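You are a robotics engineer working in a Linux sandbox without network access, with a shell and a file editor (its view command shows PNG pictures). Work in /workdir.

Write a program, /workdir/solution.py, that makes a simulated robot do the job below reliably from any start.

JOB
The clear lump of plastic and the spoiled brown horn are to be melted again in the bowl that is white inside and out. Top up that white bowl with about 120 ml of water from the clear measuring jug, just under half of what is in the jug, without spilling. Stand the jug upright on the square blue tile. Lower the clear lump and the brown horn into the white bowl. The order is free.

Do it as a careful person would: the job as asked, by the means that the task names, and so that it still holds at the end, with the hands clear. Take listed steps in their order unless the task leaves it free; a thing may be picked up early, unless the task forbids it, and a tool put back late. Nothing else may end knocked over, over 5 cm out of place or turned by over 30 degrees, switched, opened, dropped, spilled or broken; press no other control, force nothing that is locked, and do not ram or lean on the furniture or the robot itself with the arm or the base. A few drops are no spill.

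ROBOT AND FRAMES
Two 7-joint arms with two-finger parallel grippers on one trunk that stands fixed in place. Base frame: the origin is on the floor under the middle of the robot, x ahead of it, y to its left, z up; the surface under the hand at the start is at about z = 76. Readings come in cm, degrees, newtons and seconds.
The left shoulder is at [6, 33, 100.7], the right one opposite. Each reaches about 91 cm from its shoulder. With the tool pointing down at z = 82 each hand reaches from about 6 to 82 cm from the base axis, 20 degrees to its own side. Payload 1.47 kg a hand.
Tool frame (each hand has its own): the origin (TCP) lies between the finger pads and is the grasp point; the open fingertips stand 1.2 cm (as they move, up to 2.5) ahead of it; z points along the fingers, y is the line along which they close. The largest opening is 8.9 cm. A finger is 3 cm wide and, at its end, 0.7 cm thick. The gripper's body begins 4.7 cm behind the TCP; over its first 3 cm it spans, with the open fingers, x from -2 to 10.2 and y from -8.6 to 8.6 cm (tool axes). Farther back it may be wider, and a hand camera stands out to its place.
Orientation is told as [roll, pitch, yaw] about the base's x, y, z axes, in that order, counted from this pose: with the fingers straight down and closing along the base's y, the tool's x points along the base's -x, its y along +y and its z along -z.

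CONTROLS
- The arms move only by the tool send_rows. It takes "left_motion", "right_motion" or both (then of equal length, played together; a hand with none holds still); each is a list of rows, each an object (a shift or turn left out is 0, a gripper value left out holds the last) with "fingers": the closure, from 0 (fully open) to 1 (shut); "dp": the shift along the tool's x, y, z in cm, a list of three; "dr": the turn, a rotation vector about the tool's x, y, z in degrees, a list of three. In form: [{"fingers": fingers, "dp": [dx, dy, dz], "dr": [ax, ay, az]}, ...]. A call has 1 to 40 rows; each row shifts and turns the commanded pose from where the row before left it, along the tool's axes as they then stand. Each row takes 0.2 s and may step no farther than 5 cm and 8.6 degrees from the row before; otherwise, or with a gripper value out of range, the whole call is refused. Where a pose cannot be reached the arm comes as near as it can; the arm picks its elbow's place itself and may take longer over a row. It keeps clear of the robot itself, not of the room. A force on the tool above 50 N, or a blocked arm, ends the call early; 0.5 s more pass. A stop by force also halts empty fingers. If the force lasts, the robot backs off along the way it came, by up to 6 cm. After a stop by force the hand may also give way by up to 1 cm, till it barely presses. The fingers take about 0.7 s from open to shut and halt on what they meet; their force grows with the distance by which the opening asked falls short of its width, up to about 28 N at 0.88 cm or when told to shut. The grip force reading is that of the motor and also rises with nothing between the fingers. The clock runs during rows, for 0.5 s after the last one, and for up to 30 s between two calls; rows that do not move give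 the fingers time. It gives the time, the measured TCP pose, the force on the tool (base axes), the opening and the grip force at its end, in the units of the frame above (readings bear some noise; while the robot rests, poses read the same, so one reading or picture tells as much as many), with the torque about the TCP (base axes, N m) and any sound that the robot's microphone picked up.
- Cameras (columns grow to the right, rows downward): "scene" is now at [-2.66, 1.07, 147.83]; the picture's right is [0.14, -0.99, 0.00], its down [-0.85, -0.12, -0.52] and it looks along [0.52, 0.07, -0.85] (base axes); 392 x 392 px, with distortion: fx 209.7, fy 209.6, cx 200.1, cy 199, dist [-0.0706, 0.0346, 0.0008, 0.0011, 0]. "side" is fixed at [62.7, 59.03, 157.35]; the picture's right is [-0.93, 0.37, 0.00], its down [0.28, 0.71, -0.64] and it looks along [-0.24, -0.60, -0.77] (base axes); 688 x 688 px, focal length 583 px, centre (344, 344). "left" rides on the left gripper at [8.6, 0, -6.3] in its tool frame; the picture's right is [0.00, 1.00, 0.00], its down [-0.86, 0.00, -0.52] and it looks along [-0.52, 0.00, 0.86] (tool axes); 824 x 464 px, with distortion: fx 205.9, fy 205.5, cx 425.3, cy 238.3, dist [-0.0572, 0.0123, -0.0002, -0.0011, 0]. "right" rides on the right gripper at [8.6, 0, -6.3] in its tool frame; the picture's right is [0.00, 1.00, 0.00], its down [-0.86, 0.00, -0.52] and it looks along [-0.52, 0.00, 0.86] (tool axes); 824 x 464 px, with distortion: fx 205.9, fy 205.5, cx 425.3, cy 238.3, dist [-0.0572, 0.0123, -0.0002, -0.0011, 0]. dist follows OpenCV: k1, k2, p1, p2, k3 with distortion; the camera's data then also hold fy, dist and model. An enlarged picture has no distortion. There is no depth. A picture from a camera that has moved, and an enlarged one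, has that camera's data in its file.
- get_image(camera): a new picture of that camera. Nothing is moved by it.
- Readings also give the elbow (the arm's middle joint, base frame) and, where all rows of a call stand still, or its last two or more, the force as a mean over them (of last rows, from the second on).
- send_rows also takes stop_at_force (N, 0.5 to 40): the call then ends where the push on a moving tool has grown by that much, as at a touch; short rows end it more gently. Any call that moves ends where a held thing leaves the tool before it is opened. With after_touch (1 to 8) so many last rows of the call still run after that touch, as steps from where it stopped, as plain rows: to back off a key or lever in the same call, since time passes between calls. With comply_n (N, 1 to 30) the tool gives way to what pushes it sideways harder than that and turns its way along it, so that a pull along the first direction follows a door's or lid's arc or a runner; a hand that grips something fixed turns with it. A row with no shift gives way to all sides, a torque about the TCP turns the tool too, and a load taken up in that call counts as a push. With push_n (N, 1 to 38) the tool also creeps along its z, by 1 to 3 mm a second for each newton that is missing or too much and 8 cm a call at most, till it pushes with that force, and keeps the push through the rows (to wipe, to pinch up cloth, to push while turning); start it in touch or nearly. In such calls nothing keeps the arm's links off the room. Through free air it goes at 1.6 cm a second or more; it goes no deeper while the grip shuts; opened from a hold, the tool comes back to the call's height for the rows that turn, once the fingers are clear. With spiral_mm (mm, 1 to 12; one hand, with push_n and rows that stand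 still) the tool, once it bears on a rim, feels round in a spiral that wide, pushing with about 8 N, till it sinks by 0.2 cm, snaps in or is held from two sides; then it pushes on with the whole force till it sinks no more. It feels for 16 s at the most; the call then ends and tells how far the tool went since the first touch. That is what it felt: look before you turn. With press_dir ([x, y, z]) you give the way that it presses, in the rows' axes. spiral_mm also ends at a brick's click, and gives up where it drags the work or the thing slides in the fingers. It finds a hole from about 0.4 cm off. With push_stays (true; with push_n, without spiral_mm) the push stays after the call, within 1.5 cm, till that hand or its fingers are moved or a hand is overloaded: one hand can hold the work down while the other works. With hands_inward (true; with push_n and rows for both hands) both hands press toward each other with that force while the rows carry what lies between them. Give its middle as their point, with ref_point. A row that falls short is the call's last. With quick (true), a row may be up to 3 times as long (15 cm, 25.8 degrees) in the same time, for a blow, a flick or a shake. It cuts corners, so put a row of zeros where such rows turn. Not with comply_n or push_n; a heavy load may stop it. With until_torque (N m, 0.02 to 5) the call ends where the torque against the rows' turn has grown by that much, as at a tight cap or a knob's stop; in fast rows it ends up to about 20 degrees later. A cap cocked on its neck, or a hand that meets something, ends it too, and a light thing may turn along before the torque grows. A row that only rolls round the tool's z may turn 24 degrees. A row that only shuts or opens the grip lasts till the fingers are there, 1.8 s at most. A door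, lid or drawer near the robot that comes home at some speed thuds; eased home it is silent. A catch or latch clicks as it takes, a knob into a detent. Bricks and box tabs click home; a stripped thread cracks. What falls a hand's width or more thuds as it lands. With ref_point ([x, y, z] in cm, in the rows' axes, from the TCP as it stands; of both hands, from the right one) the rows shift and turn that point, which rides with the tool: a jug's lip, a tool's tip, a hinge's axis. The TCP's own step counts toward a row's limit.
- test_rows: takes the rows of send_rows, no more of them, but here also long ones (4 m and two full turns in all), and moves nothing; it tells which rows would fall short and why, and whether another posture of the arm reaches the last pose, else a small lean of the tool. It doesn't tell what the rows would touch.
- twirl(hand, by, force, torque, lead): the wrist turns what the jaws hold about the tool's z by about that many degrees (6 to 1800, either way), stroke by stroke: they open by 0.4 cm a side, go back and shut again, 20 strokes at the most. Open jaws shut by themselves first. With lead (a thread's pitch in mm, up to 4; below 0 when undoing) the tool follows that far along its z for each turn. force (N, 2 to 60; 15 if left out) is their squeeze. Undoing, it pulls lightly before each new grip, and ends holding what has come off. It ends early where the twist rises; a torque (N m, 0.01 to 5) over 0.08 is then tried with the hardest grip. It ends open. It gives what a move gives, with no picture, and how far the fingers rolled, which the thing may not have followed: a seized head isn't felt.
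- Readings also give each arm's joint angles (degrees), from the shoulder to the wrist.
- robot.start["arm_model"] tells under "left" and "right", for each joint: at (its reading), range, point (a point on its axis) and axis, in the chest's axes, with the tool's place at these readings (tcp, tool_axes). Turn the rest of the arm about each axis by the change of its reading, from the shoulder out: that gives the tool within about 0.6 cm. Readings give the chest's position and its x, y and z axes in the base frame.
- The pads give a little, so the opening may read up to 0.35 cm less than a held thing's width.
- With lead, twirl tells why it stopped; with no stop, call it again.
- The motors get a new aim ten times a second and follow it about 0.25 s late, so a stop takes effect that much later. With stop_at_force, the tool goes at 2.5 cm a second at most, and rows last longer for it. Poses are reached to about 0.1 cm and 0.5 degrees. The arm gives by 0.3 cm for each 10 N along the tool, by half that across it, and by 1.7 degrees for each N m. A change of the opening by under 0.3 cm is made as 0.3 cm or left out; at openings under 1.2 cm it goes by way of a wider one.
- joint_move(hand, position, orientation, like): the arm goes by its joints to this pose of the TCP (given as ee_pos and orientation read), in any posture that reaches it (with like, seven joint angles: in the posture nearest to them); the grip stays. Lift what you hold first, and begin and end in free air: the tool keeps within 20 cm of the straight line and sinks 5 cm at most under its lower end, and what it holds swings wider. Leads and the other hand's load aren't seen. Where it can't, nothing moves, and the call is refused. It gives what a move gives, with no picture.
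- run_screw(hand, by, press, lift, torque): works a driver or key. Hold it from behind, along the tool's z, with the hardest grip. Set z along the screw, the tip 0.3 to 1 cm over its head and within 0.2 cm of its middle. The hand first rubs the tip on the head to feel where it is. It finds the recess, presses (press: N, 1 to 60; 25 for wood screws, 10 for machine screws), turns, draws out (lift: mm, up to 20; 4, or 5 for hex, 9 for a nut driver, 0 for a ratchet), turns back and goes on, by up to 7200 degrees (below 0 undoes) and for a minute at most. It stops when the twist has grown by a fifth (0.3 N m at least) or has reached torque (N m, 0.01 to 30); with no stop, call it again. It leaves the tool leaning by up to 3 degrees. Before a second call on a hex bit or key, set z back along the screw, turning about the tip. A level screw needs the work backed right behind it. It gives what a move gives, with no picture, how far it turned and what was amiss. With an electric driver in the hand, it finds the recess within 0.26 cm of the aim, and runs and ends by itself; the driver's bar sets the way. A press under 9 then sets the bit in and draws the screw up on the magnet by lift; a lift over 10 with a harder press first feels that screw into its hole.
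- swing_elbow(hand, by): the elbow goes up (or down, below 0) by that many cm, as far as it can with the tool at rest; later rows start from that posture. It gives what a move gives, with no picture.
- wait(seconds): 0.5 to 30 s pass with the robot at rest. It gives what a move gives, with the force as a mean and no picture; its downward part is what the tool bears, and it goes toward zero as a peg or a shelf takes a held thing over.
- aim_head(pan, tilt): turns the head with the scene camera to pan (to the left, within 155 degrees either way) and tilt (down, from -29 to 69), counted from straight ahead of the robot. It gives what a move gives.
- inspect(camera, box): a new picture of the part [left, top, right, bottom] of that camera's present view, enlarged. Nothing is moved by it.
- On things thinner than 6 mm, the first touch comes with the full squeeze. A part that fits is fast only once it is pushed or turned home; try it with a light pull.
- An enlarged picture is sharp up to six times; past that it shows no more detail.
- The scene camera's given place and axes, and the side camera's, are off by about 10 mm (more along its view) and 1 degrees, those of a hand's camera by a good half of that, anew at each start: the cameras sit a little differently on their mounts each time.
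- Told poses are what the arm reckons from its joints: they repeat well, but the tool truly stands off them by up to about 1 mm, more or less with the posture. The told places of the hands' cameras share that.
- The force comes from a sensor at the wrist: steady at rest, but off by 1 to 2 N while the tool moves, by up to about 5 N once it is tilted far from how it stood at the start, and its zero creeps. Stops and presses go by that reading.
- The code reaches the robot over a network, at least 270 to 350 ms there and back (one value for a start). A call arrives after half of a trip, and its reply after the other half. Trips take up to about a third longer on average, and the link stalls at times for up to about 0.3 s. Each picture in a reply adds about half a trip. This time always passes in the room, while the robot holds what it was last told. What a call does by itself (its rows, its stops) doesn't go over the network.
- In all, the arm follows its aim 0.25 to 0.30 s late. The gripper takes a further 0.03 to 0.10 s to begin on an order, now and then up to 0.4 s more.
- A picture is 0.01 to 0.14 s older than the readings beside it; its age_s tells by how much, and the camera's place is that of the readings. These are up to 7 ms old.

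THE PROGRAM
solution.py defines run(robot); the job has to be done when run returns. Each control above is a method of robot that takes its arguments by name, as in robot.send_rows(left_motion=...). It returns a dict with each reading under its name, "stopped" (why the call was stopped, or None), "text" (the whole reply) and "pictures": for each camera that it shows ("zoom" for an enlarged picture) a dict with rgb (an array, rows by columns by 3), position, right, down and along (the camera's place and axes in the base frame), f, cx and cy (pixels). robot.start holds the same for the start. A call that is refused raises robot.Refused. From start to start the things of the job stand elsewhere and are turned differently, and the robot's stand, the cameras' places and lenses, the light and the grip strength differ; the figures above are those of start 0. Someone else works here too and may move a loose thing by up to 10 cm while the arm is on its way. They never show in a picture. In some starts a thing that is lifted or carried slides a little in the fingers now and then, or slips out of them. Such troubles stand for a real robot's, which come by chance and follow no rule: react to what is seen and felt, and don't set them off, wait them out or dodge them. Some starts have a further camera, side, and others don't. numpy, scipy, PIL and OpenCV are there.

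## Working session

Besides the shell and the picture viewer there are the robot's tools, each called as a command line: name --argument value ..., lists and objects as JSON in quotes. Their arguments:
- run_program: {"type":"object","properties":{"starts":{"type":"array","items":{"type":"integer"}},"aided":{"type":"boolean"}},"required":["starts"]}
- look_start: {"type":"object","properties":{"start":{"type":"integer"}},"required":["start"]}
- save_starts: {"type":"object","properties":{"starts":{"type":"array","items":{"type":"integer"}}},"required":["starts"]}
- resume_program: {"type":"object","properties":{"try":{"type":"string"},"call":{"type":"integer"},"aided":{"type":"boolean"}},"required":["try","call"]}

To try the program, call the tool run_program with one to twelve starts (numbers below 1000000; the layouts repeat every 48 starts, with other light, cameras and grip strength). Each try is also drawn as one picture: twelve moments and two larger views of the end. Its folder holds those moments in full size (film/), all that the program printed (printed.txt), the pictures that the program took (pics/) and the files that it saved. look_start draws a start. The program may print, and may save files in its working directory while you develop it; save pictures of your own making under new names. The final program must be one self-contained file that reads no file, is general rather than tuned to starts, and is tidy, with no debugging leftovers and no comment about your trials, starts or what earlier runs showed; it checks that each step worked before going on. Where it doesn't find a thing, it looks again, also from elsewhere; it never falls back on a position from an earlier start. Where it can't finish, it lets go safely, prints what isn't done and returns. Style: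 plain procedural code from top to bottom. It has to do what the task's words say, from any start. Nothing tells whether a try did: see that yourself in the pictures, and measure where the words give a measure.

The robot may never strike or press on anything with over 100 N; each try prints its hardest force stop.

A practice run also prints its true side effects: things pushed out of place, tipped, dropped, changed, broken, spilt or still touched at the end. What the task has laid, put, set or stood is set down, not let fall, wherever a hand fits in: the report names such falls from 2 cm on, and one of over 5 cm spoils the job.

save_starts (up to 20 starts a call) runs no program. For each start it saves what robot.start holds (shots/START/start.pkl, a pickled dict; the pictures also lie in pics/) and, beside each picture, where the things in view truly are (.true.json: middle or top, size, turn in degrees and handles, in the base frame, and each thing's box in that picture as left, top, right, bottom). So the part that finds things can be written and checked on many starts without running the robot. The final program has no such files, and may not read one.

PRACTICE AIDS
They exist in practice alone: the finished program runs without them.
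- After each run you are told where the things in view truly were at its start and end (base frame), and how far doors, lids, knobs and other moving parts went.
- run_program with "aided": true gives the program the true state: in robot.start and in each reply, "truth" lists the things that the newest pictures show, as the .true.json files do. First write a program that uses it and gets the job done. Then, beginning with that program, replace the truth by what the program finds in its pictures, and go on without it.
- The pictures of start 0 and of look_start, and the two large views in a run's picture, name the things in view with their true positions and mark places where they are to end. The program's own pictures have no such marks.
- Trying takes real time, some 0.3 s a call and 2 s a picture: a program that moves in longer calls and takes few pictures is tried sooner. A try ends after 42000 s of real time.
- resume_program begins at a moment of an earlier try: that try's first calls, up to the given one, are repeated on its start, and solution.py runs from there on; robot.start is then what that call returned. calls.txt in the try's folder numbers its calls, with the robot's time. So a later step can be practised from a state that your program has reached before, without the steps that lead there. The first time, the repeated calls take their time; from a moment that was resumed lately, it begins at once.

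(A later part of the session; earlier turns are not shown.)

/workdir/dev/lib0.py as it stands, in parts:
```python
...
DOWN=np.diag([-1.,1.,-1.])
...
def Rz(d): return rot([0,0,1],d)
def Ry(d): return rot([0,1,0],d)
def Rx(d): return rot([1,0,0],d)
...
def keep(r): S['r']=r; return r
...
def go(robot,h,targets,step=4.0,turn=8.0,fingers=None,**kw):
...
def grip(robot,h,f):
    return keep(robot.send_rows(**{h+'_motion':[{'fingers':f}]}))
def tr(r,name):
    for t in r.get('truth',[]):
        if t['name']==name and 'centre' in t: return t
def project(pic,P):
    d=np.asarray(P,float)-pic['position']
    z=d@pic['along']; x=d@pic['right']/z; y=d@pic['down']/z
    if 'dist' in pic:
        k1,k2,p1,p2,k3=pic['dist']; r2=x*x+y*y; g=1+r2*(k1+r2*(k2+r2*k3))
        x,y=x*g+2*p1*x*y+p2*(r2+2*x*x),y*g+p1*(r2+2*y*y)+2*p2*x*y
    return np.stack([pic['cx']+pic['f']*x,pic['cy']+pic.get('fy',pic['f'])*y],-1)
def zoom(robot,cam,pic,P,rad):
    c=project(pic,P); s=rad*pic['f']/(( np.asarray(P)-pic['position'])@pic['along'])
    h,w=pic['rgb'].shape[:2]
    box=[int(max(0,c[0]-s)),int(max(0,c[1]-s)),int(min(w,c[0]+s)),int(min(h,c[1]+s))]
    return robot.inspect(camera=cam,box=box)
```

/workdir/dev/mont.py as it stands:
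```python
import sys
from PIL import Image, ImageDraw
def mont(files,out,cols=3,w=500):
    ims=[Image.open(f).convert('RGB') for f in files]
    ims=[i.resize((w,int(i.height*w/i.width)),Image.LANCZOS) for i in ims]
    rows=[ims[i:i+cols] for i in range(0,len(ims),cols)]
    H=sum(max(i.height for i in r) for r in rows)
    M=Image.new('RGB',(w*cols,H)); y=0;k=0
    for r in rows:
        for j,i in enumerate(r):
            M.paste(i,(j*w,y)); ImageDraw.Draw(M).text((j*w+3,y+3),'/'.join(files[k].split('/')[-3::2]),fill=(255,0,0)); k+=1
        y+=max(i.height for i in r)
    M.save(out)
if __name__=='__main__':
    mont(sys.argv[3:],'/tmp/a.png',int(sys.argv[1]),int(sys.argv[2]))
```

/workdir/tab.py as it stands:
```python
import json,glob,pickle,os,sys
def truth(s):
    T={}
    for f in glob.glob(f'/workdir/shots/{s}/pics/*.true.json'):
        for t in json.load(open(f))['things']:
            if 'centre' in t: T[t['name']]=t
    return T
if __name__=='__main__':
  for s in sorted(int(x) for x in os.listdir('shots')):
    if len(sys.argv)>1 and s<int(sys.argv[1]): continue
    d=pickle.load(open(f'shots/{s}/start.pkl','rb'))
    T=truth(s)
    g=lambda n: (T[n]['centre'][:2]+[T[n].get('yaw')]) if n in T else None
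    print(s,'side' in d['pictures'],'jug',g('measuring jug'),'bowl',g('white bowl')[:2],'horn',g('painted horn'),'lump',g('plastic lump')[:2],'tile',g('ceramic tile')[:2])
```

View /tmp/a.png

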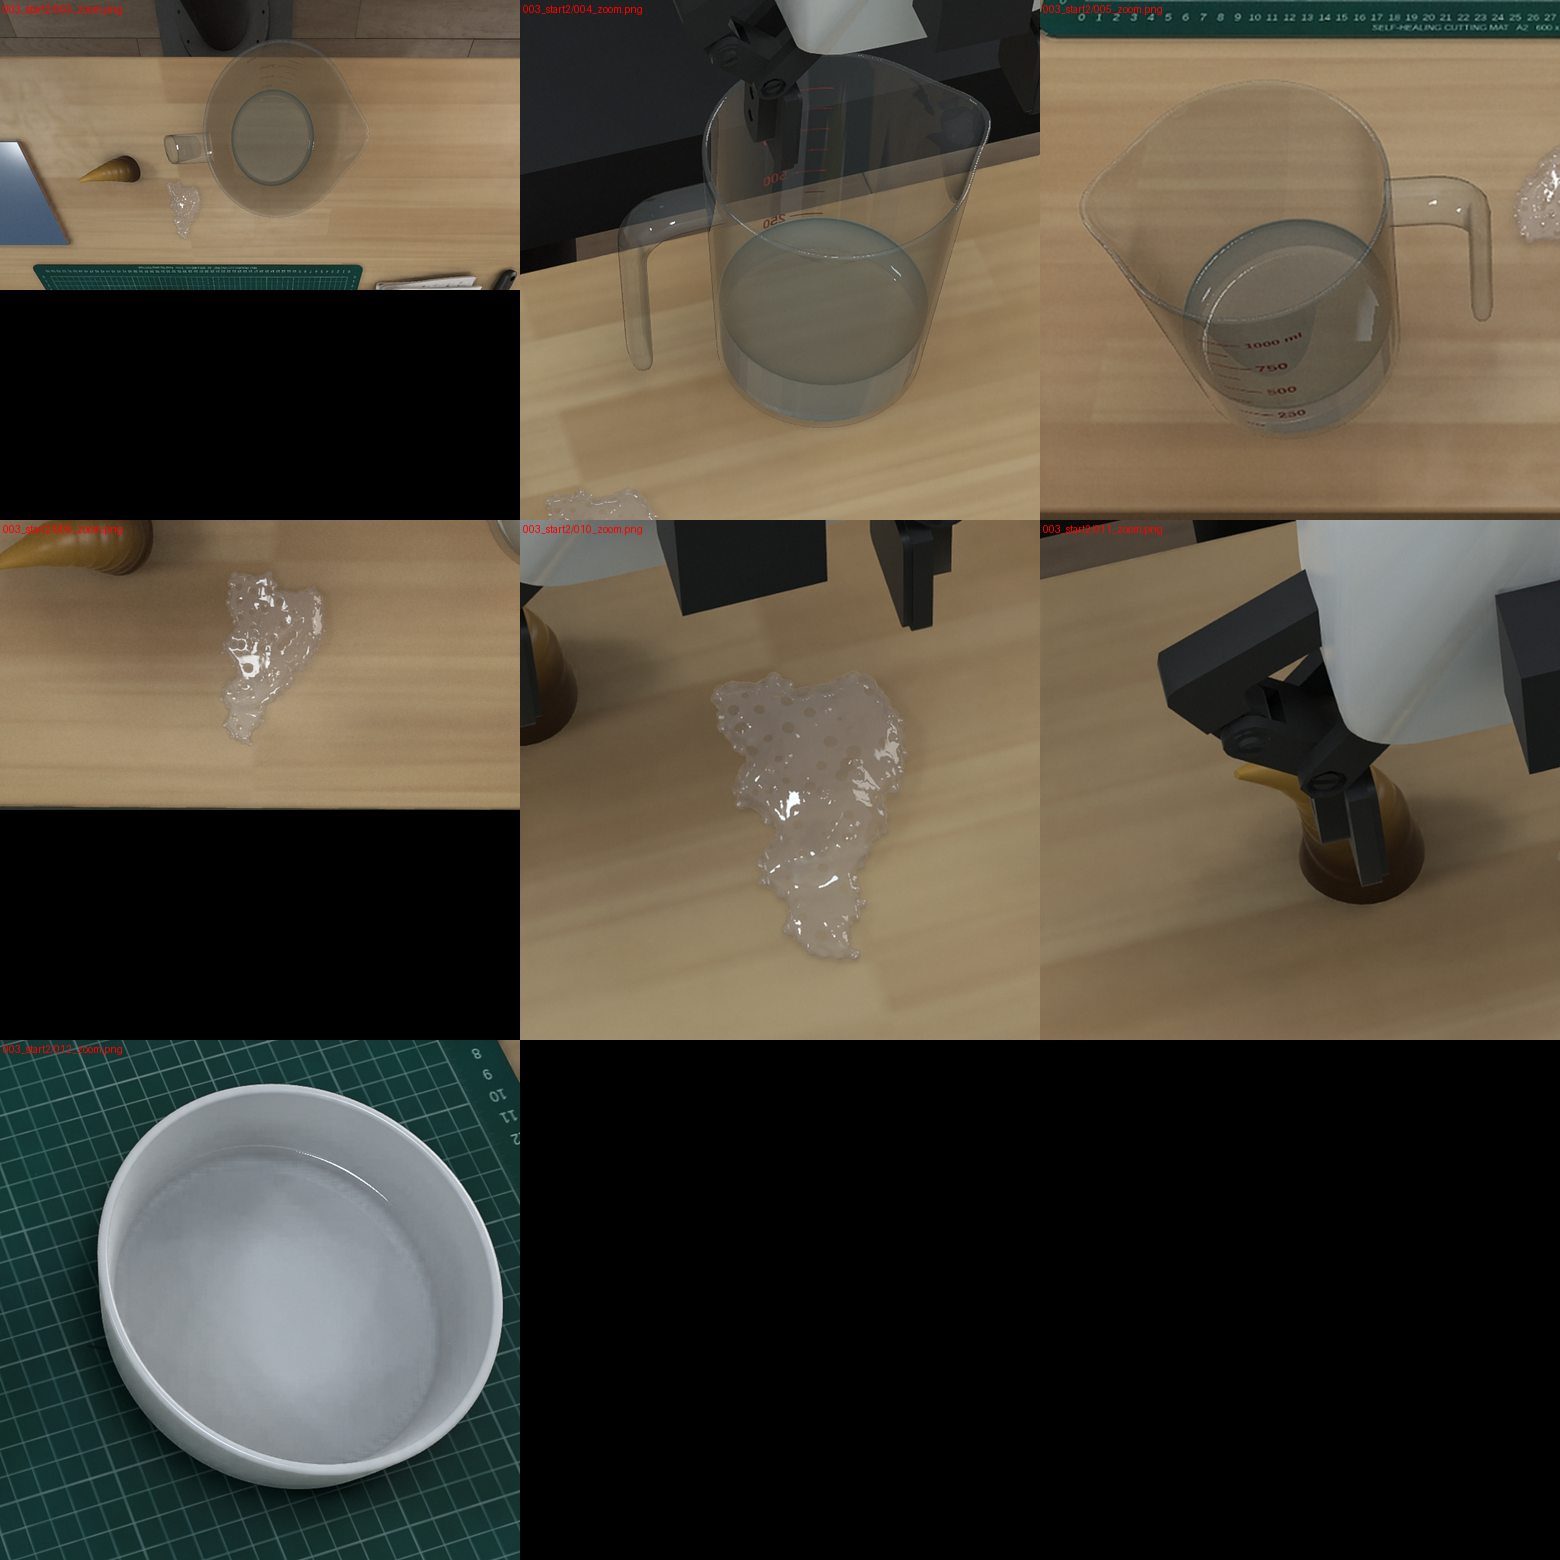

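```bash
cd /workdir && cat >> dev/lib0.py <<'E'
CAM=np.array([8.6,0,-6.3])
def cam_at(c,R): return (np.asarray(c,float)-R@CAM,R)
def shot(robot,h,P,rad):
    pic=robot.get_image(camera=h)['pictures'][h]
    return zoom(robot,h,pic,P,rad)['pictures']['zoom']
E
cat > dev/e2.py <<'E'
def run(robot):
    r=keep(robot.start)
    t=tr(r,'measuring jug'); J=np.array(t['centre']); yaw=t['yaw']; H=np.array(tr(r,'painted horn')['centre']); L=np.array(tr(r,'plastic lump')['centre']); B=np.array(tr(r,'white bowl')['centre'])
    go(robot,'right',[([35,-40,112],DOWN)])
    go(robot,'left',[cam_at([J[0]-1,J[1],120],DOWN)])
    shot(robot,'left',J+[0,0,6],11)
    R=Rz(yaw+90)@Ry(-40)@DOWN
    d=Rz(yaw+90)@[1,0,0]
    go(robot,'left',[cam_at(J-28*d+[0,0,25],R),cam_at(J-28*d+[0,0,7],R)])
    shot(robot,'left',J,9)
    go(robot,'left',[cam_at(J-28*d+[0,0,25],R)])
    R=Ry(-40)@DOWN
    go(robot,'left',[cam_at([B[0]-28,B[1],105],R),cam_at([B[0]-28,B[1],90],R)])
    shot(robot,'left',B,7)
    go(robot,'left',[cam_at([B[0]-28,B[1],108],R),cam_at([B[0]-6,B[1],108],DOWN)])
    shot(robot,'left',B,9)
    for i in range(10):
        r=robot.wait(seconds=[1,1,1,1,3,3,3,10,10,10][i]); print(r['t'],r['left_mean force'],r['left_force'],r['left_wrist_torque'],r['right_mean force'])
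    go(robot,'left',[([40,25,115],DOWN)])
    for a in [0,20,40,60,40,20,0,-20,-40,0]:
        go(robot,'left',[([45,25,115],Ry(a)@DOWN)])
        r=robot.wait(seconds=2); print(a,r['t'],r['left_mean force'],r['left_wrist_torque'])
    for f in [0.25,0.5,0.75,0.9,1]:
        r=grip(robot,'left',f); print(f,r['left_gripper_width'],r['left_gripper_force'],r['left_ee_pos'],r['t'])
    robot.get_image(camera='left')
E
cat dev/lib0.py dev/e2.py > solution.py
```

```text
(no output)
```

run_program --starts '[20]' --aided true

```text
start 20: the program ran to its end; ended at 129 s after 51 calls; force stops 0; side effects: none; picture: runs/004_start20/film.png
truly, at the start (base frame, cm): measuring jug middle [39.0, 42.3, 83.2], turned 7.0 degrees; white bowl middle [60.6, 19.8, 79.3], turned -68.0 degrees; ceramic tile top [40.0, -28.0, 76.7], turned -95.0 degrees; plastic lump middle [41.5, 0.0, 76.5]; painted horn middle [39.5, -10.9, 79.2], turned -105.0 degrees; ceramic tile middle [40.0, -28.0, 76.3], turned -90.0 degrees; green bowl middle [65.7, -7.0, 79.3], turned -90.0 degrees
truly, at the end (base frame, cm): measuring jug middle [39.0, 42.3, 83.2], turned 7.0 degrees; white bowl middle [60.6, 19.8, 79.3], turned -68.0 degrees; ceramic tile top [40.0, -28.0, 76.7], turned -95.0 degrees; plastic lump middle [41.5, 0.0, 76.5]; painted horn middle [39.5, -10.9, 79.2], turned -105.0 degrees; ceramic tile middle [40.0, -28.0, 76.3], turned -90.0 degrees; probe thermometer middle [54.0, -62.0, 76.8], turned -90.0 degrees
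truly, parts that move: thermometer button slides from 0 (shut) to 2 (open) mm: -0 at the start, -0 to -0 on the way, -0 at the end
24.4 [-0.18, 0.15, 0.36] [-0.1, 0.2, 0.4] [-0.02, -0.02, 0.0] [0.19, -0.09, -0.05]
26.2 [-0.18, 0.14, 0.37] [-0.1, 0.1, 0.3] [-0.01, -0.01, 0.0] [0.18, -0.08, -0.04]
28.1 [-0.17, 0.14, 0.34] [-0.1, 0.1, 0.4] [-0.02, -0.01, 0.0] [0.2, -0.08, -0.03]
29.9 [-0.13, 0.17, 0.38] [-0.2, 0.2, 0.5] [-0.03, -0.03, 0.0] [0.22, -0.1, -0.06]
33.8 [-0.13, 0.18, 0.41] [-0.2, 0.3, 0.5] [-0.04, -0.03, 0.0] [0.23, -0.1, -0.05]
37.6 [-0.16, 0.22, 0.36] [-0.2, 0.1, 0.4] [-0.02, -0.04, 0.0] [0.23, -0.07, -0.08]
41.5 [-0.2, 0.21, 0.39] [-0.2, 0.1, 0.4] [-0.01, -0.03, 0.0] [0.3, -0.1, -0.08]
52.3 [-0.23, 0.19, 0.34] [-0.3, 0.2, 0.4] [-0.03, -0.05, 0.0] [0.28, -0.08, -0.11]
63.1 [-0.27, 0.12, 0.31] [-0.3, 0.0, 0.2] [0.0, -0.06, 0.0] [0.3, -0.09, -0.12]
73.9 [-0.31, 0.05, 0.3] [-0.2, 0.0, 0.3] [0.01, -0.03, 0.0] [0.31, -0.1, -0.16]
0 80.3 [-0.29, -0.09, 0.38] [0.0, -0.03, -0.01]
20 84.9 [-0.22, -0.56, 0.48] [0.08, -0.06, -0.01]
40 89.9 [-0.14, -0.94, 0.7] [0.1, -0.08, -0.07]
short left [-0.01 -0.02 -0.03] 6.4
60 94.6 [-0.08, -1.02, 0.9] [0.09, -0.12, -0.1]
40 99.4 [-0.12, -1.01, 0.72] [0.11, -0.09, -0.09]
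20 103.9 [-0.17, -0.75, 0.5] [0.12, -0.04, -0.03]
0 108.2 [-0.03, -0.4, 0.38] [0.05, 0.0, 0.01]
-20 112.5 [-0.05, 0.04, 0.19] [0.0, 0.0, -0.01]
-40 116.8 [-0.08, 0.82, 0.1] [-0.09, -0.02, -0.07]
0 121.7 [-0.21, -0.35, 0.58] [0.06, -0.03, 0.01]
0.25 6.67 0.1 [45.02, 24.96, 114.98] 123.0
0.5 4.49 0.1 [45.02, 24.96, 114.98] 124.4
0.75 2.21 0.1 [45.02, 24.96, 114.98] 125.7
0.9 0.81 0.0 [45.02, 24.96, 114.98] 127.0
1 0.0 22.6 [45.02, 24.96, 114.98] 128.3
```

```bash
cd /workdir && ls runs/004_start20/pics | tr '\n' ' '; python3 dev/mont.py 2 824 runs/004_start20/pics/*zoom*.png
```

```text
000_left.json 000_left.png 000_right.json 000_right.png 000_scene.json 000_scene.png 000_side.json 000_side.png 003_left.json 003_left.png 004_zoom.json 004_zoom.png 007_left.json 007_left.png 008_zoom.json 008_zoom.png 013_left.json 013_left.png 014_zoom.json 014_zoom.png 016_left.json 016_left.png 017_zoom.json 017_zoom.png 069_left.json 069_left.png 
```

View /tmp/a.png

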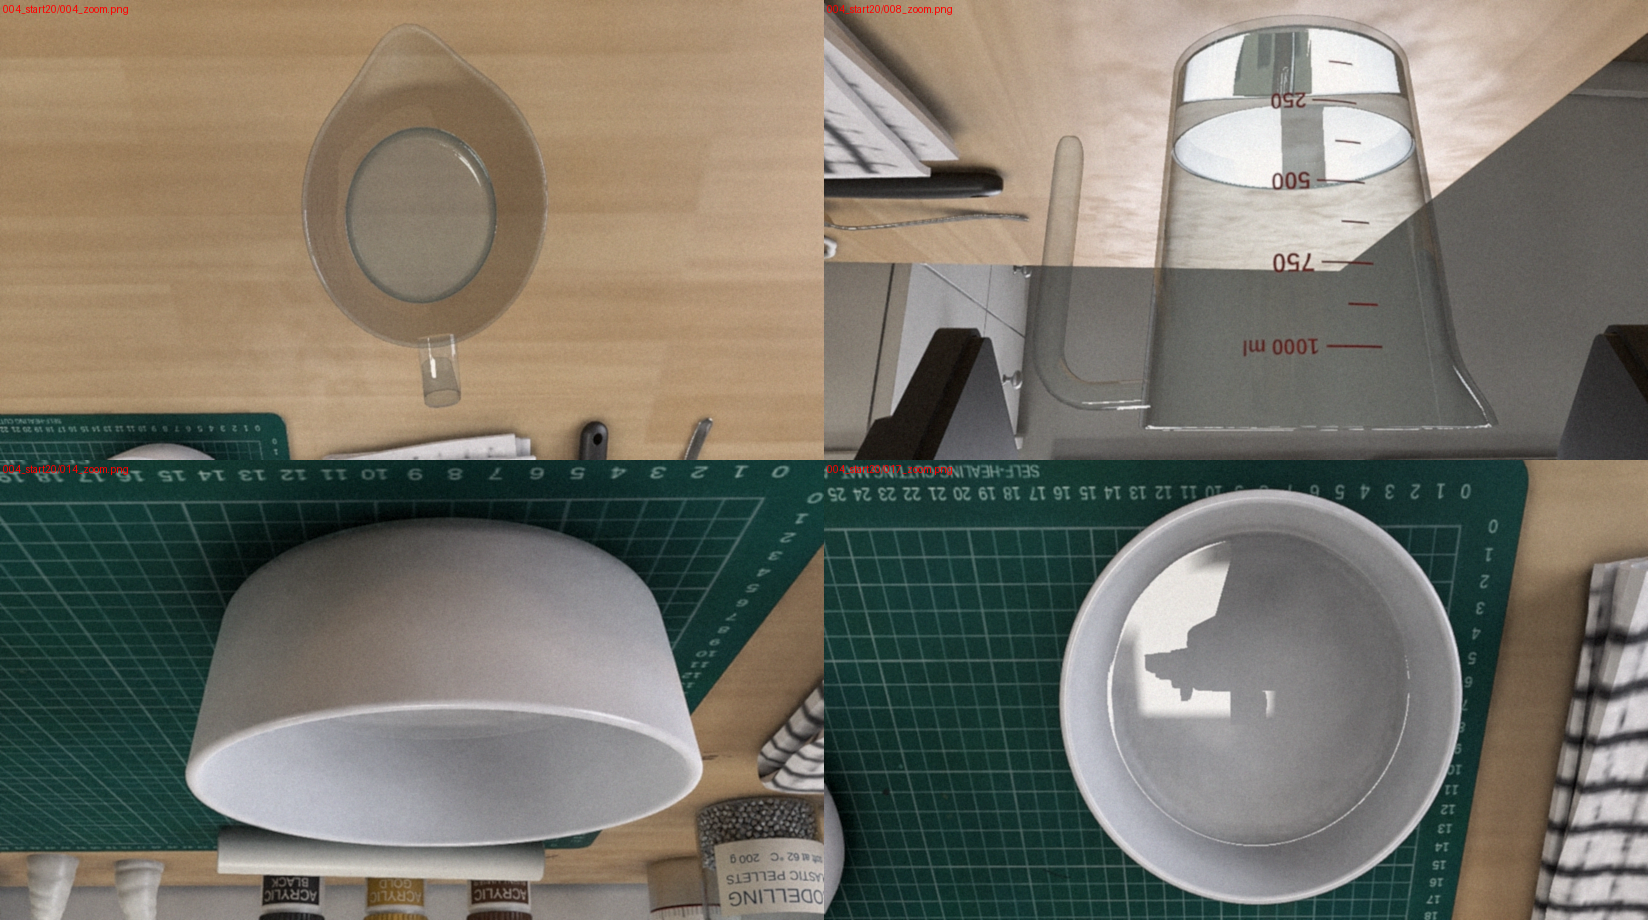

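```bash
cd /workdir && cat > dev/util.py <<'E'
import sys,json,glob,os,pickle
sys.path.insert(0,'/workdir/dev')
from lib0 import *
from PIL import Image
def load(f):
    f=f.replace('.png','').replace('.json','')
    p=json.load(open(f+'.json'))
    p={k:(np.array(v,float) if isinstance(v,list) else v) for k,v in p.items()}
    p['rgb']=np.array(Image.open(f+'.png').convert('RGB')); return p
def rect(pic,O,U,V,ur,vr,res=40,grid=True):
    u=np.arange(ur[0],ur[1],1/res); v=np.arange(vr[1],vr[0],-1/res)
    P=np.asarray(O,float)+u[None,:,None]*np.asarray(U,float)+v[:,None,None]*np.asarray(V,float)
    m=project(pic,P).astype(np.float32)
    im=cv2.remap(pic['rgb'],m[...,0]-0.5,m[...,1]-0.5,cv2.INTER_CUBIC)
    if grid:
        for a in range(int(np.ceil(ur[0])),int(ur[1])+1):
            for b in range(int(np.ceil(vr[0])),int(vr[1])+1):
                cv2.circle(im,(int((a-ur[0])*res),int((vr[1]-b)*res)),2 if (a%5==0 and b%5==0) else 1,(0,0,255) if a and b else (255,0,0),-1)
    return im
def save(im,f='/tmp/a.png'): Image.fromarray(im).save(f)
E
python3 - <<'E'
import sys; sys.path.insert(0,'/workdir/dev')
from util import *
h=Rz(7)@[1,0,0]; t=Rz(7)@[0,1,0]
a=rect(load('runs/004_start20/pics/008_zoom'),[39,42.3,76],h,[0,0,1],(-10,10),(-1,16))
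b=rect(load('runs/004_start20/pics/004_zoom'),[39,42.3,90.5],h,t,(-10,10),(-8.5,8.5))
save(np.hstack([a,b]))
E
```

```text
(no output)
```

View /tmp/a.png

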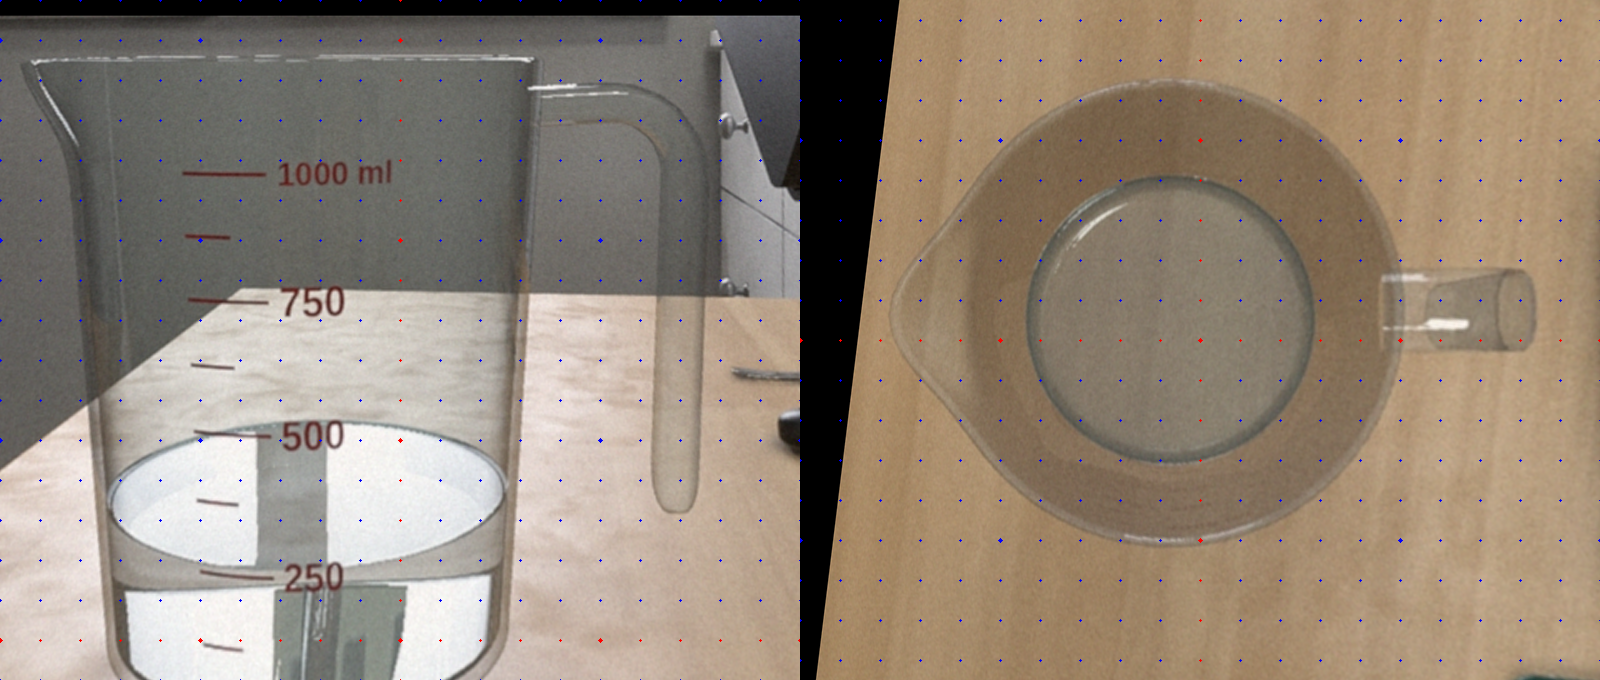

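```bash
cd /workdir && cat > dev/e3.py <<'E'
def weigh(robot,h,tag,sec=1.5):
    r=keep(robot.wait(seconds=sec)); j=tr(r,'measuring jug')
    print(tag,r['t'],r[h+'_mean force'],r[h+'_wrist_torque'],r[h+'_gripper_width'],r[h+'_gripper_force'],r[h+'_orientation'])
    return r
def run(robot):
    r=keep(robot.start)
    t=tr(r,'measuring jug'); yaw=t['yaw']; h=Rz(yaw)@[1,0,0]; J=np.array(t['centre'])-1.55*h; J[2]=76
    B=np.array(tr(r,'white bowl')['centre'])
    go(robot,'right',[([35,-40,112],DOWN)])
    lean=30
    G=Ry(lean)@Rz(180)@DOWN      # tool axes in jug frame (x = handle)
    g=np.array([8.9,0,12.0])
    def tool(o,R): return (o+R@g,R@G)
    R=Rz(yaw)
    p,Q=tool(J,R)
    go(robot,'left',[(p-Q[:,2]*12+[0,0,3],Q)],fingers=0.4)
    go(robot,'left',[(p-Q[:,2]*5,Q),(p,Q)],step=2)
    weigh(robot,'left','empty')
    side=robot.start['pictures']['side']
    grip(robot,'left',1)
    weigh(robot,'left','gripped')
    zoom(robot,'side',side,p,12)
    robot.get_image(camera='left')
    go(robot,'left',[tool(J+[0,0,3],R)],step=1)
    weigh(robot,'left','lifted')
    r=robot.get_image(camera='left'); print(tr(r,'measuring jug'))
    go(robot,'left',[tool(J+[0,0,10],R)],step=2)
    lip=np.array([-6.9,0,14.5])
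    py=-110
    def pour(a,z,back=1.5):
        R=Rz(py)@Ry(-a); L=np.array([B[0],B[1],z])+Rz(py)@[back,0,0]
        return tool(L-R@lip,R)
    go(robot,'left',[pour(0,100)],step=2,turn=5)
    weigh(robot,'left','over')
    for a,z in [(20,97),(40,92),(50,89)]:
        go(robot,'left',[pour(a,z)],step=1,turn=3)
        weigh(robot,'left',f'a{a}')
    for a in [54,56,58,60,62,64,66,68]:
        go(robot,'left',[pour(a,87)],step=1,turn=1)
        weigh(robot,'left',f'a{a}',1)
        weigh(robot,'left',f'a{a}',1)
        r=robot.get_image(camera='left'); print(tr(r,'measuring jug')['tilt'])
        if a in (58,62,66): zoom(robot,'side',side,B+[0,0,8],16)
    for a,z in [(50,89),(40,92),(20,97),(0,100)]:
        go(robot,'left',[pour(a,z)],step=1,turn=3)
        weigh(robot,'left',f'a{a}')
    r=robot.get_image(camera='left'); print(tr(r,'measuring jug'))
    go(robot,'left',[tool(J+[0,0,10],R),tool(J+[0,0,3],R)],step=2,turn=5)
    weigh(robot,'left','lifted')
    go(robot,'left',[tool(J+[0,0,-1],R)],step=0.5,stop_at_force=5)
    grip(robot,'left',0.4)
    weigh(robot,'left','empty')
    go(robot,'left',[(p-Q[:,2]*12+[0,0,3],Q)])
E
cat dev/lib0.py dev/e3.py > solution.py
```

```text
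(no output)
```

run_program --starts '[3]' --aided true

```text
start 3: the program ran to its end; ended at 118 s after 70 calls; force stops 0; side effects: none; picture: runs/005_start3/film.png
truly, at the start (base frame, cm): measuring jug middle [40.2, 32.3, 83.2], turned -59.0 degrees; white bowl middle [70.2, 14.9, 79.3], turned 177.0 degrees; ceramic tile top [40.0, -28.0, 76.7], turned -95.0 degrees; plastic lump middle [41.5, 0.0, 76.5]; painted horn middle [26.9, -8.6, 79.2], turned -43.0 degrees; ceramic tile middle [40.0, -28.0, 76.3], turned -90.0 degrees; green bowl middle [65.7, -7.0, 79.3], turned -90.0 degrees
truly, at the end (base frame, cm): measuring jug middle [40.3, 31.1, 83.2], turned -67.0 degrees; white bowl middle [70.2, 14.9, 79.3], turned 177.0 degrees; ceramic tile top [40.0, -28.0, 76.7], turned -95.0 degrees; plastic lump middle [41.5, 0.0, 76.5]; painted horn middle [26.9, -8.6, 79.2], turned -43.0 degrees; checked tea towel middle [65.3, 43.3, 77.1], its own corners [[53.9, 51.7, 76.3], [53.7, 50.7, 76.9], [53.1, 50.1, 77.5], [55.0, 52.0, 77.8]], 26% lying open; ceramic tile middle [40.0, -28.0, 76.3], turned -90.0 degrees; green bowl middle [65.7, -7.1, 79.3], turned -90.0 degrees; cutting mat middle [74.0, 0.5, 76.1], turned -90.0 degrees; probe thermometer middle [54.0, -62.0, 76.8], turned -90.0 degrees
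truly, parts that move: thermometer button slides from 0 (shut) to 2 (open) mm: -0 at the start, -0 to -0 on the way, -0 at the end
16 27.7 [-0.1, -29.8, 73.0]
short left [-0.89  0.98 -1.38] 11.4
a20 32.9 [0.06, -0.17, -3.43] [-0.23, 0.1, 0.01] 2.16 28.0 [-0.2, -21.3, 71.7]
a40 38.2 [0.46, 2.39, -0.35] [0.33, -0.05, 0.04] 2.16 28.0 [0.2, 9.2, 70.1]
a50 42.1 [0.6, 0.82, -3.77] [0.11, -0.03, 0.01] 2.21 28.5 [-0.1, 20.3, 69.9]
a54 45.6 [0.58, 2.35, 0.07] [0.24, -0.16, 0.05] 2.21 28.4 [-0.3, 23.9, 70.3]
a54 47.4 [0.62, 2.28, 0.31] [0.23, -0.18, 0.05] 2.21 27.8 [-0.3, 23.8, 70.2]
49
a56 51.0 [0.19, 1.31, -3.69] [0.15, 0.0, 0.0] 2.21 28.1 [0.3, 26.3, 69.8]
a56 52.9 [0.15, 1.17, -3.77] [0.15, 0.0, 0.0] 2.21 28.0 [0.3, 26.3, 69.8]
51
a58 56.4 [-0.04, -0.21, -4.43] [-0.03, -0.01, 0.0] 2.21 28.2 [0.1, 28.4, 70.1]
a58 58.2 [-0.11, -0.15, -4.44] [-0.04, 0.0, -0.01] 2.21 28.1 [0.1, 28.4, 70.1]
54
a60 62.3 [-0.08, -0.4, -4.58] [0.0, 0.01, -0.03] 2.21 27.6 [-0.1, 30.2, 70.1]
a60 64.1 [-0.06, -0.36, -4.62] [-0.01, 0.02, -0.03] 2.21 27.9 [-0.1, 30.2, 70.1]
55
a62 67.6 [0.03, -0.19, -4.54] [-0.01, 0.01, -0.02] 2.21 27.7 [-0.1, 31.9, 70.1]
a62 69.4 [0.04, -0.18, -4.55] [-0.01, 0.02, -0.02] 2.21 27.2 [-0.1, 31.9, 70.1]
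57
a64 73.6 [0.02, -0.15, -4.67] [-0.02, 0.01, -0.02] 2.21 27.8 [0.2, 33.9, 70.0]
a64 75.4 [0.04, -0.14, -4.64] [-0.03, 0.02, -0.02] 2.21 28.0 [0.2, 33.9, 70.0]
59
a66 79.1 [-0.08, -0.36, -4.65] [0.02, -0.02, -0.02] 2.21 28.0 [-0.5, 36.1, 69.5]
a66 80.8 [-0.05, -0.33, -4.62] [0.04, 0.0, -0.03] 2.21 27.6 [-0.5, 36.1, 69.5]
62
a68 84.8 [-0.15, -0.12, -4.45] [-0.01, -0.03, 0.0] 2.21 27.6 [0.4, 37.7, 70.2]
a68 86.6 [-0.17, -0.14, -4.4] [0.0, -0.01, -0.02] 2.21 27.4 [0.4, 37.7, 70.2]
63
a50 91.6 [-0.02, -0.11, -4.1] [-0.06, 0.03, -0.01] 2.21 28.2 [-0.3, 20.5, 70.2]
a40 95.6 [-0.02, 0.01, -3.97] [-0.13, 0.05, 0.0] 2.21 28.0 [0.1, 9.8, 69.9]
short left [-0.18  0.33 -0.13] 3.2
a20 100.3 [-0.13, -0.05, -3.81] [-0.21, 0.07, 0.0] 2.21 27.9 [0.1, -6.8, 69.7]
short left [-0.13  0.45  2.43] 23.2
a0 103.6 [-0.14, -0.06, -3.78] [-0.21, 0.05, 0.0] 2.21 27.7 [0.1, -6.8, 69.7]
{'name': 'measuring jug', 'centre': [66.1, 4.3, 93.1], 'size': [17.3, 12.0, 14.5], 'yaw': -111.0, 'tilt': 19, 'foot_top_z': [83.5, 102.8], 'handles': [[63.5, -2.6, 96.4]]}
lifted 111.4 [0.54, -0.59, -1.35] [0.03, -0.02, -0.02] 2.21 28.1 [-0.5, -30.5, 121.1]
STOP stopped in row 3 (left hand): the force on the tool changed by as much as was asked; the commanded pose now lies on the row's line, as far along as the tool got
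short left [-0.01  0.02  4.11] 0.6
empty 116.5 [0.26, -1.45, -0.37] [0.06, -0.01, 0.02] 5.36 0.3 [-0.3, -30.2, 121.2]
```

```bash
cd /workdir && head -14 runs/005_start3/printed.txt | cut -c1-260
```

```text
empty 11.2 [0.09, -0.32, 0.21] [0.03, 0.01, 0.01] 5.29 0.0 [-0.1, -29.7, 121.0]
gripped 15.0 [0.84, -0.87, 0.25] [-0.01, 0.04, -0.03] 2.16 27.5 [-0.1, -29.7, 121.0]
lifted 20.0 [0.27, -0.45, -4.08] [-0.19, -0.13, -0.01] 2.16 28.2 [0.2, -30.1, 120.8]
{'name': 'measuring jug', 'centre': [40.6, 31.7, 84.6], 'size': [17.3, 12.0, 14.5], 'yaw': -59.0, 'tilt': 13, 'foot_top_z': [75.5, 93.6], 'handles': [[44.5, 25.2, 87.1]]}
short left [-1.3   1.78 -0.05] 2.9
over 28.9 [-0.16, -0.37, -3.44] [-0.28, 0.09, 0.0] 2.16 27.7 [-0.1, -29.8, 73.0]
short left [-0.89  0.98 -1.38] 11.4
a20 32.9 [0.06, -0.17, -3.43] [-0.23, 0.1, 0.01] 2.16 28.0 [-0.2, -21.3, 71.7]
a40 38.2 [0.46, 2.39, -0.35] [0.33, -0.05, 0.04] 2.16 28.0 [0.2, 9.2, 70.1]
a50 42.1 [0.6, 0.82, -3.77] [0.11, -0.03, 0.01] 2.21 28.5 [-0.1, 20.3, 69.9]
a54 45.6 [0.58, 2.35, 0.07] [0.24, -0.16, 0.05] 2.21 28.4 [-0.3, 23.9, 70.3]
a54 47.4 [0.62, 2.28, 0.31] [0.23, -0.18, 0.05] 2.21 27.8 [-0.3, 23.8, 70.2]
49
a56 51.0 [0.19, 1.31, -3.69] [0.15, 0.0, 0.0] 2.21 28.1 [0.3, 26.3, 69.8]
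```

View /workdir/runs/005_start3/film.png

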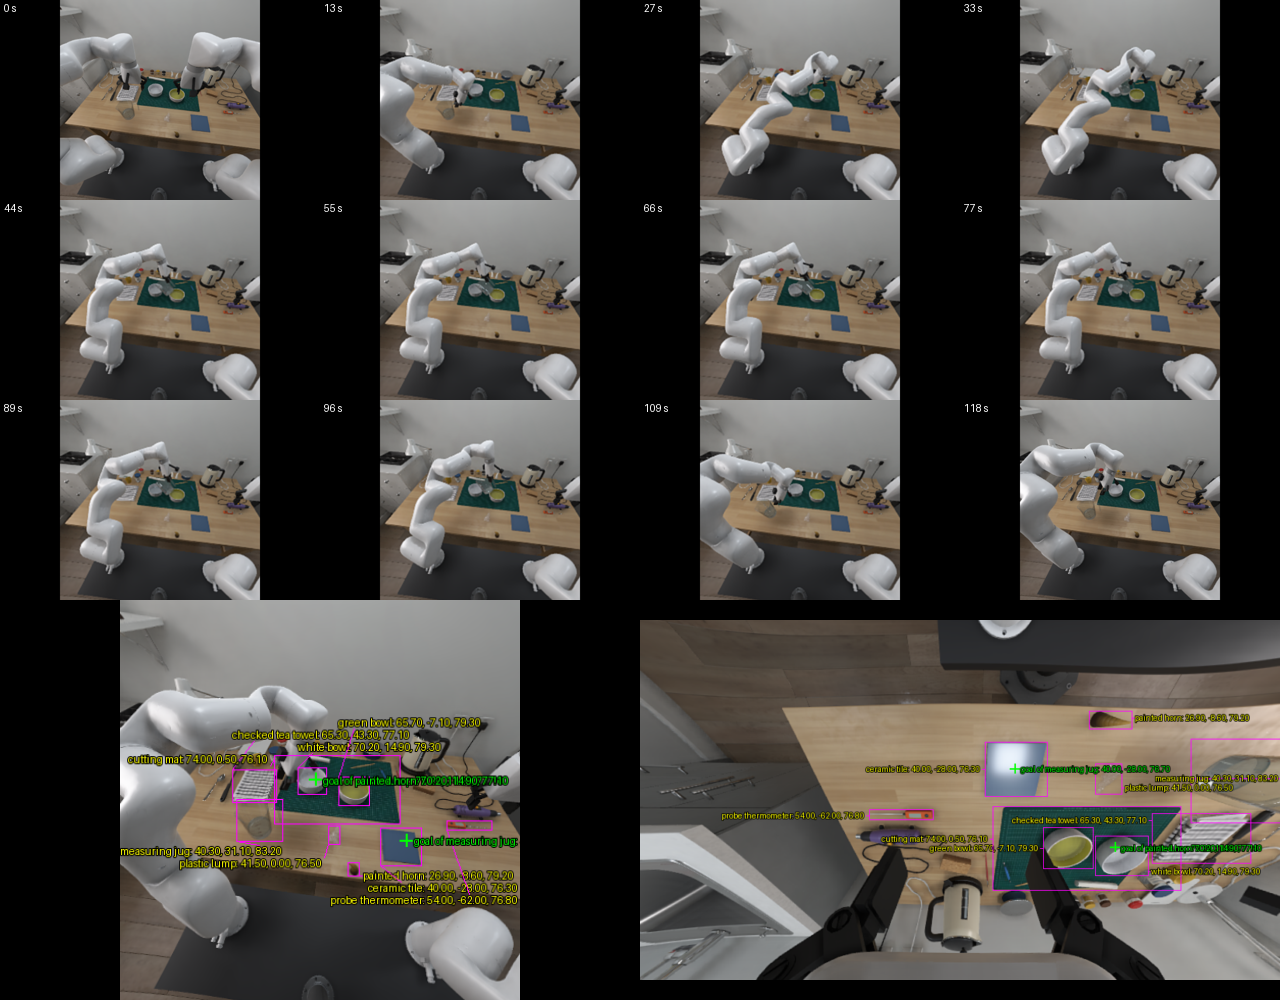

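```bash
cd /workdir && ls runs/005_start3/pics/*.png | xargs -n1 basename | tr '\n' ' '; Z=(runs/005_start3/pics/*zoom*.png); L=(runs/005_start3/pics/*left*.png); python3 dev/mont.py 3 520 ${Z[0]} ${Z[1]} ${Z[3]} ${L[1]} ${L[2]} ${L[9]}
```

```text
000_left.png 000_right.png 000_scene.png 000_side.png 009_zoom.png 010_left.png 014_left.png 031_left.png 036_left.png 041_left.png 042_zoom.png 047_left.png 052_left.png 053_zoom.png 058_left.png 063_left.png 064_zoom.png 069_left.png 081_left.png 
```

View /tmp/a.png

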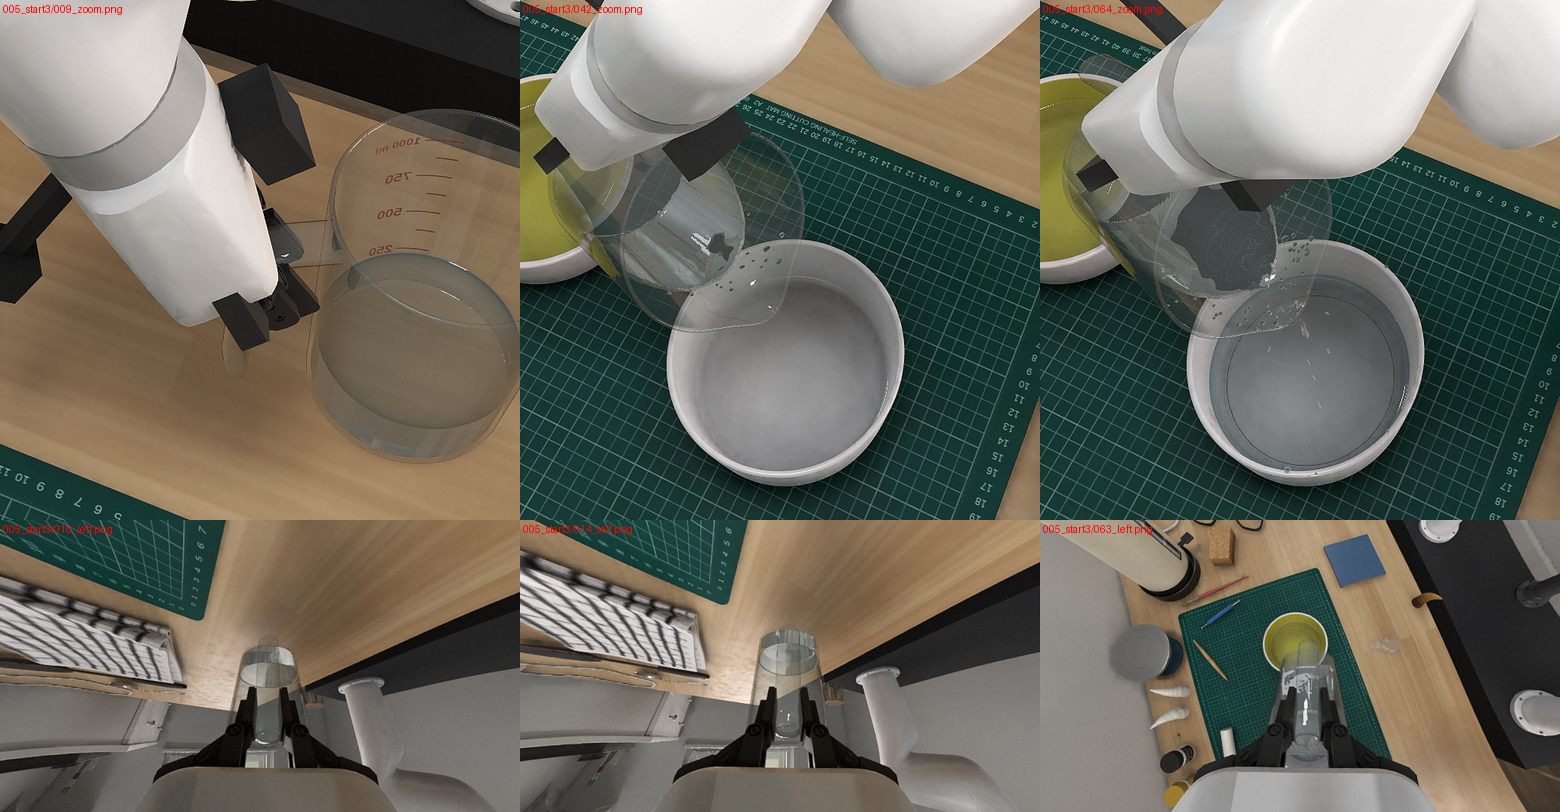

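```bash
cd /workdir
cat > dev/e4.py <<'E'
def weigh(robot,h,tag,sec=1.5,pic=False):
    r=keep(robot.wait(seconds=sec)); s=''
    if pic:
        j=tr(robot.get_image(camera=h),'measuring jug')
        if j: s=(j['centre'],j['yaw'],j['tilt'])
    print(tag,r['t'],r[h+'_mean force'],r[h+'_wrist_torque'],r[h+'_gripper_width'],s)
    return r
def run(robot):
    r=keep(robot.start)
    t=tr(r,'measuring jug'); yaw=t['yaw']; h=Rz(yaw)@[1,0,0]; J=np.array(t['centre'])-1.55*h; J[2]=76
    go(robot,'right',[([35,-40,112],DOWN)])
    if abs(J[0]-39.4)<0.5: phi,lean=90,30
    else: phi,lean=45,40
    # local frame at phi=90: tangent along x, radial along y
    A=Rz(phi-90)
    G=A@Rx(-3.4)@Ry(lean)@Rz(180)@DOWN
    g=A@np.array([0,5.6,12.3])
    def tool(o,R): return (o+R@g,R@G)
    R=Rz(yaw)
    p,Q=tool(J,R)
    go(robot,'left',[(p+[0,0,12],Q)],fingers=0.55)
    go(robot,'left',[(p,Q)],step=2)
    weigh(robot,'left','empty',pic=True)
    side=robot.start['pictures']['side']
    grip(robot,'left',1)
    weigh(robot,'left','gripped',pic=True)
    zoom(robot,'side',side,p,12)
    up=J+[0,0,10]
    go(robot,'left',[tool(up,R)],step=1)
    weigh(robot,'left','lifted',pic=True)
    c=np.array([0,0,8.])
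    def tilt(a):
        Rt=R@Ry(-a); return tool(up+R@c-Rt@c,Rt)
    for k in range(3):
        for a in ([20,40,44,46,48,50,52,50,46,40,20,0] if k==0 else [40,52,40,0]):
            go(robot,'left',[tilt(a)],step=1,turn=3)
            weigh(robot,'left',f'a{a}',1,pic=a in (0,52))
    go(robot,'left',[tool(J+[0,0,1],R)],step=1)
    weigh(robot,'left','low')
    go(robot,'left',[tool(J+[0,0,-1],R)],step=0.3,stop_at_force=5)
    grip(robot,'left',0.55)
    weigh(robot,'left','empty',pic=True)
    go(robot,'left',[(p+[0,0,12],Q)])
E
cat dev/lib0.py dev/e4.py > solution.py
```

```text
(no output)
```

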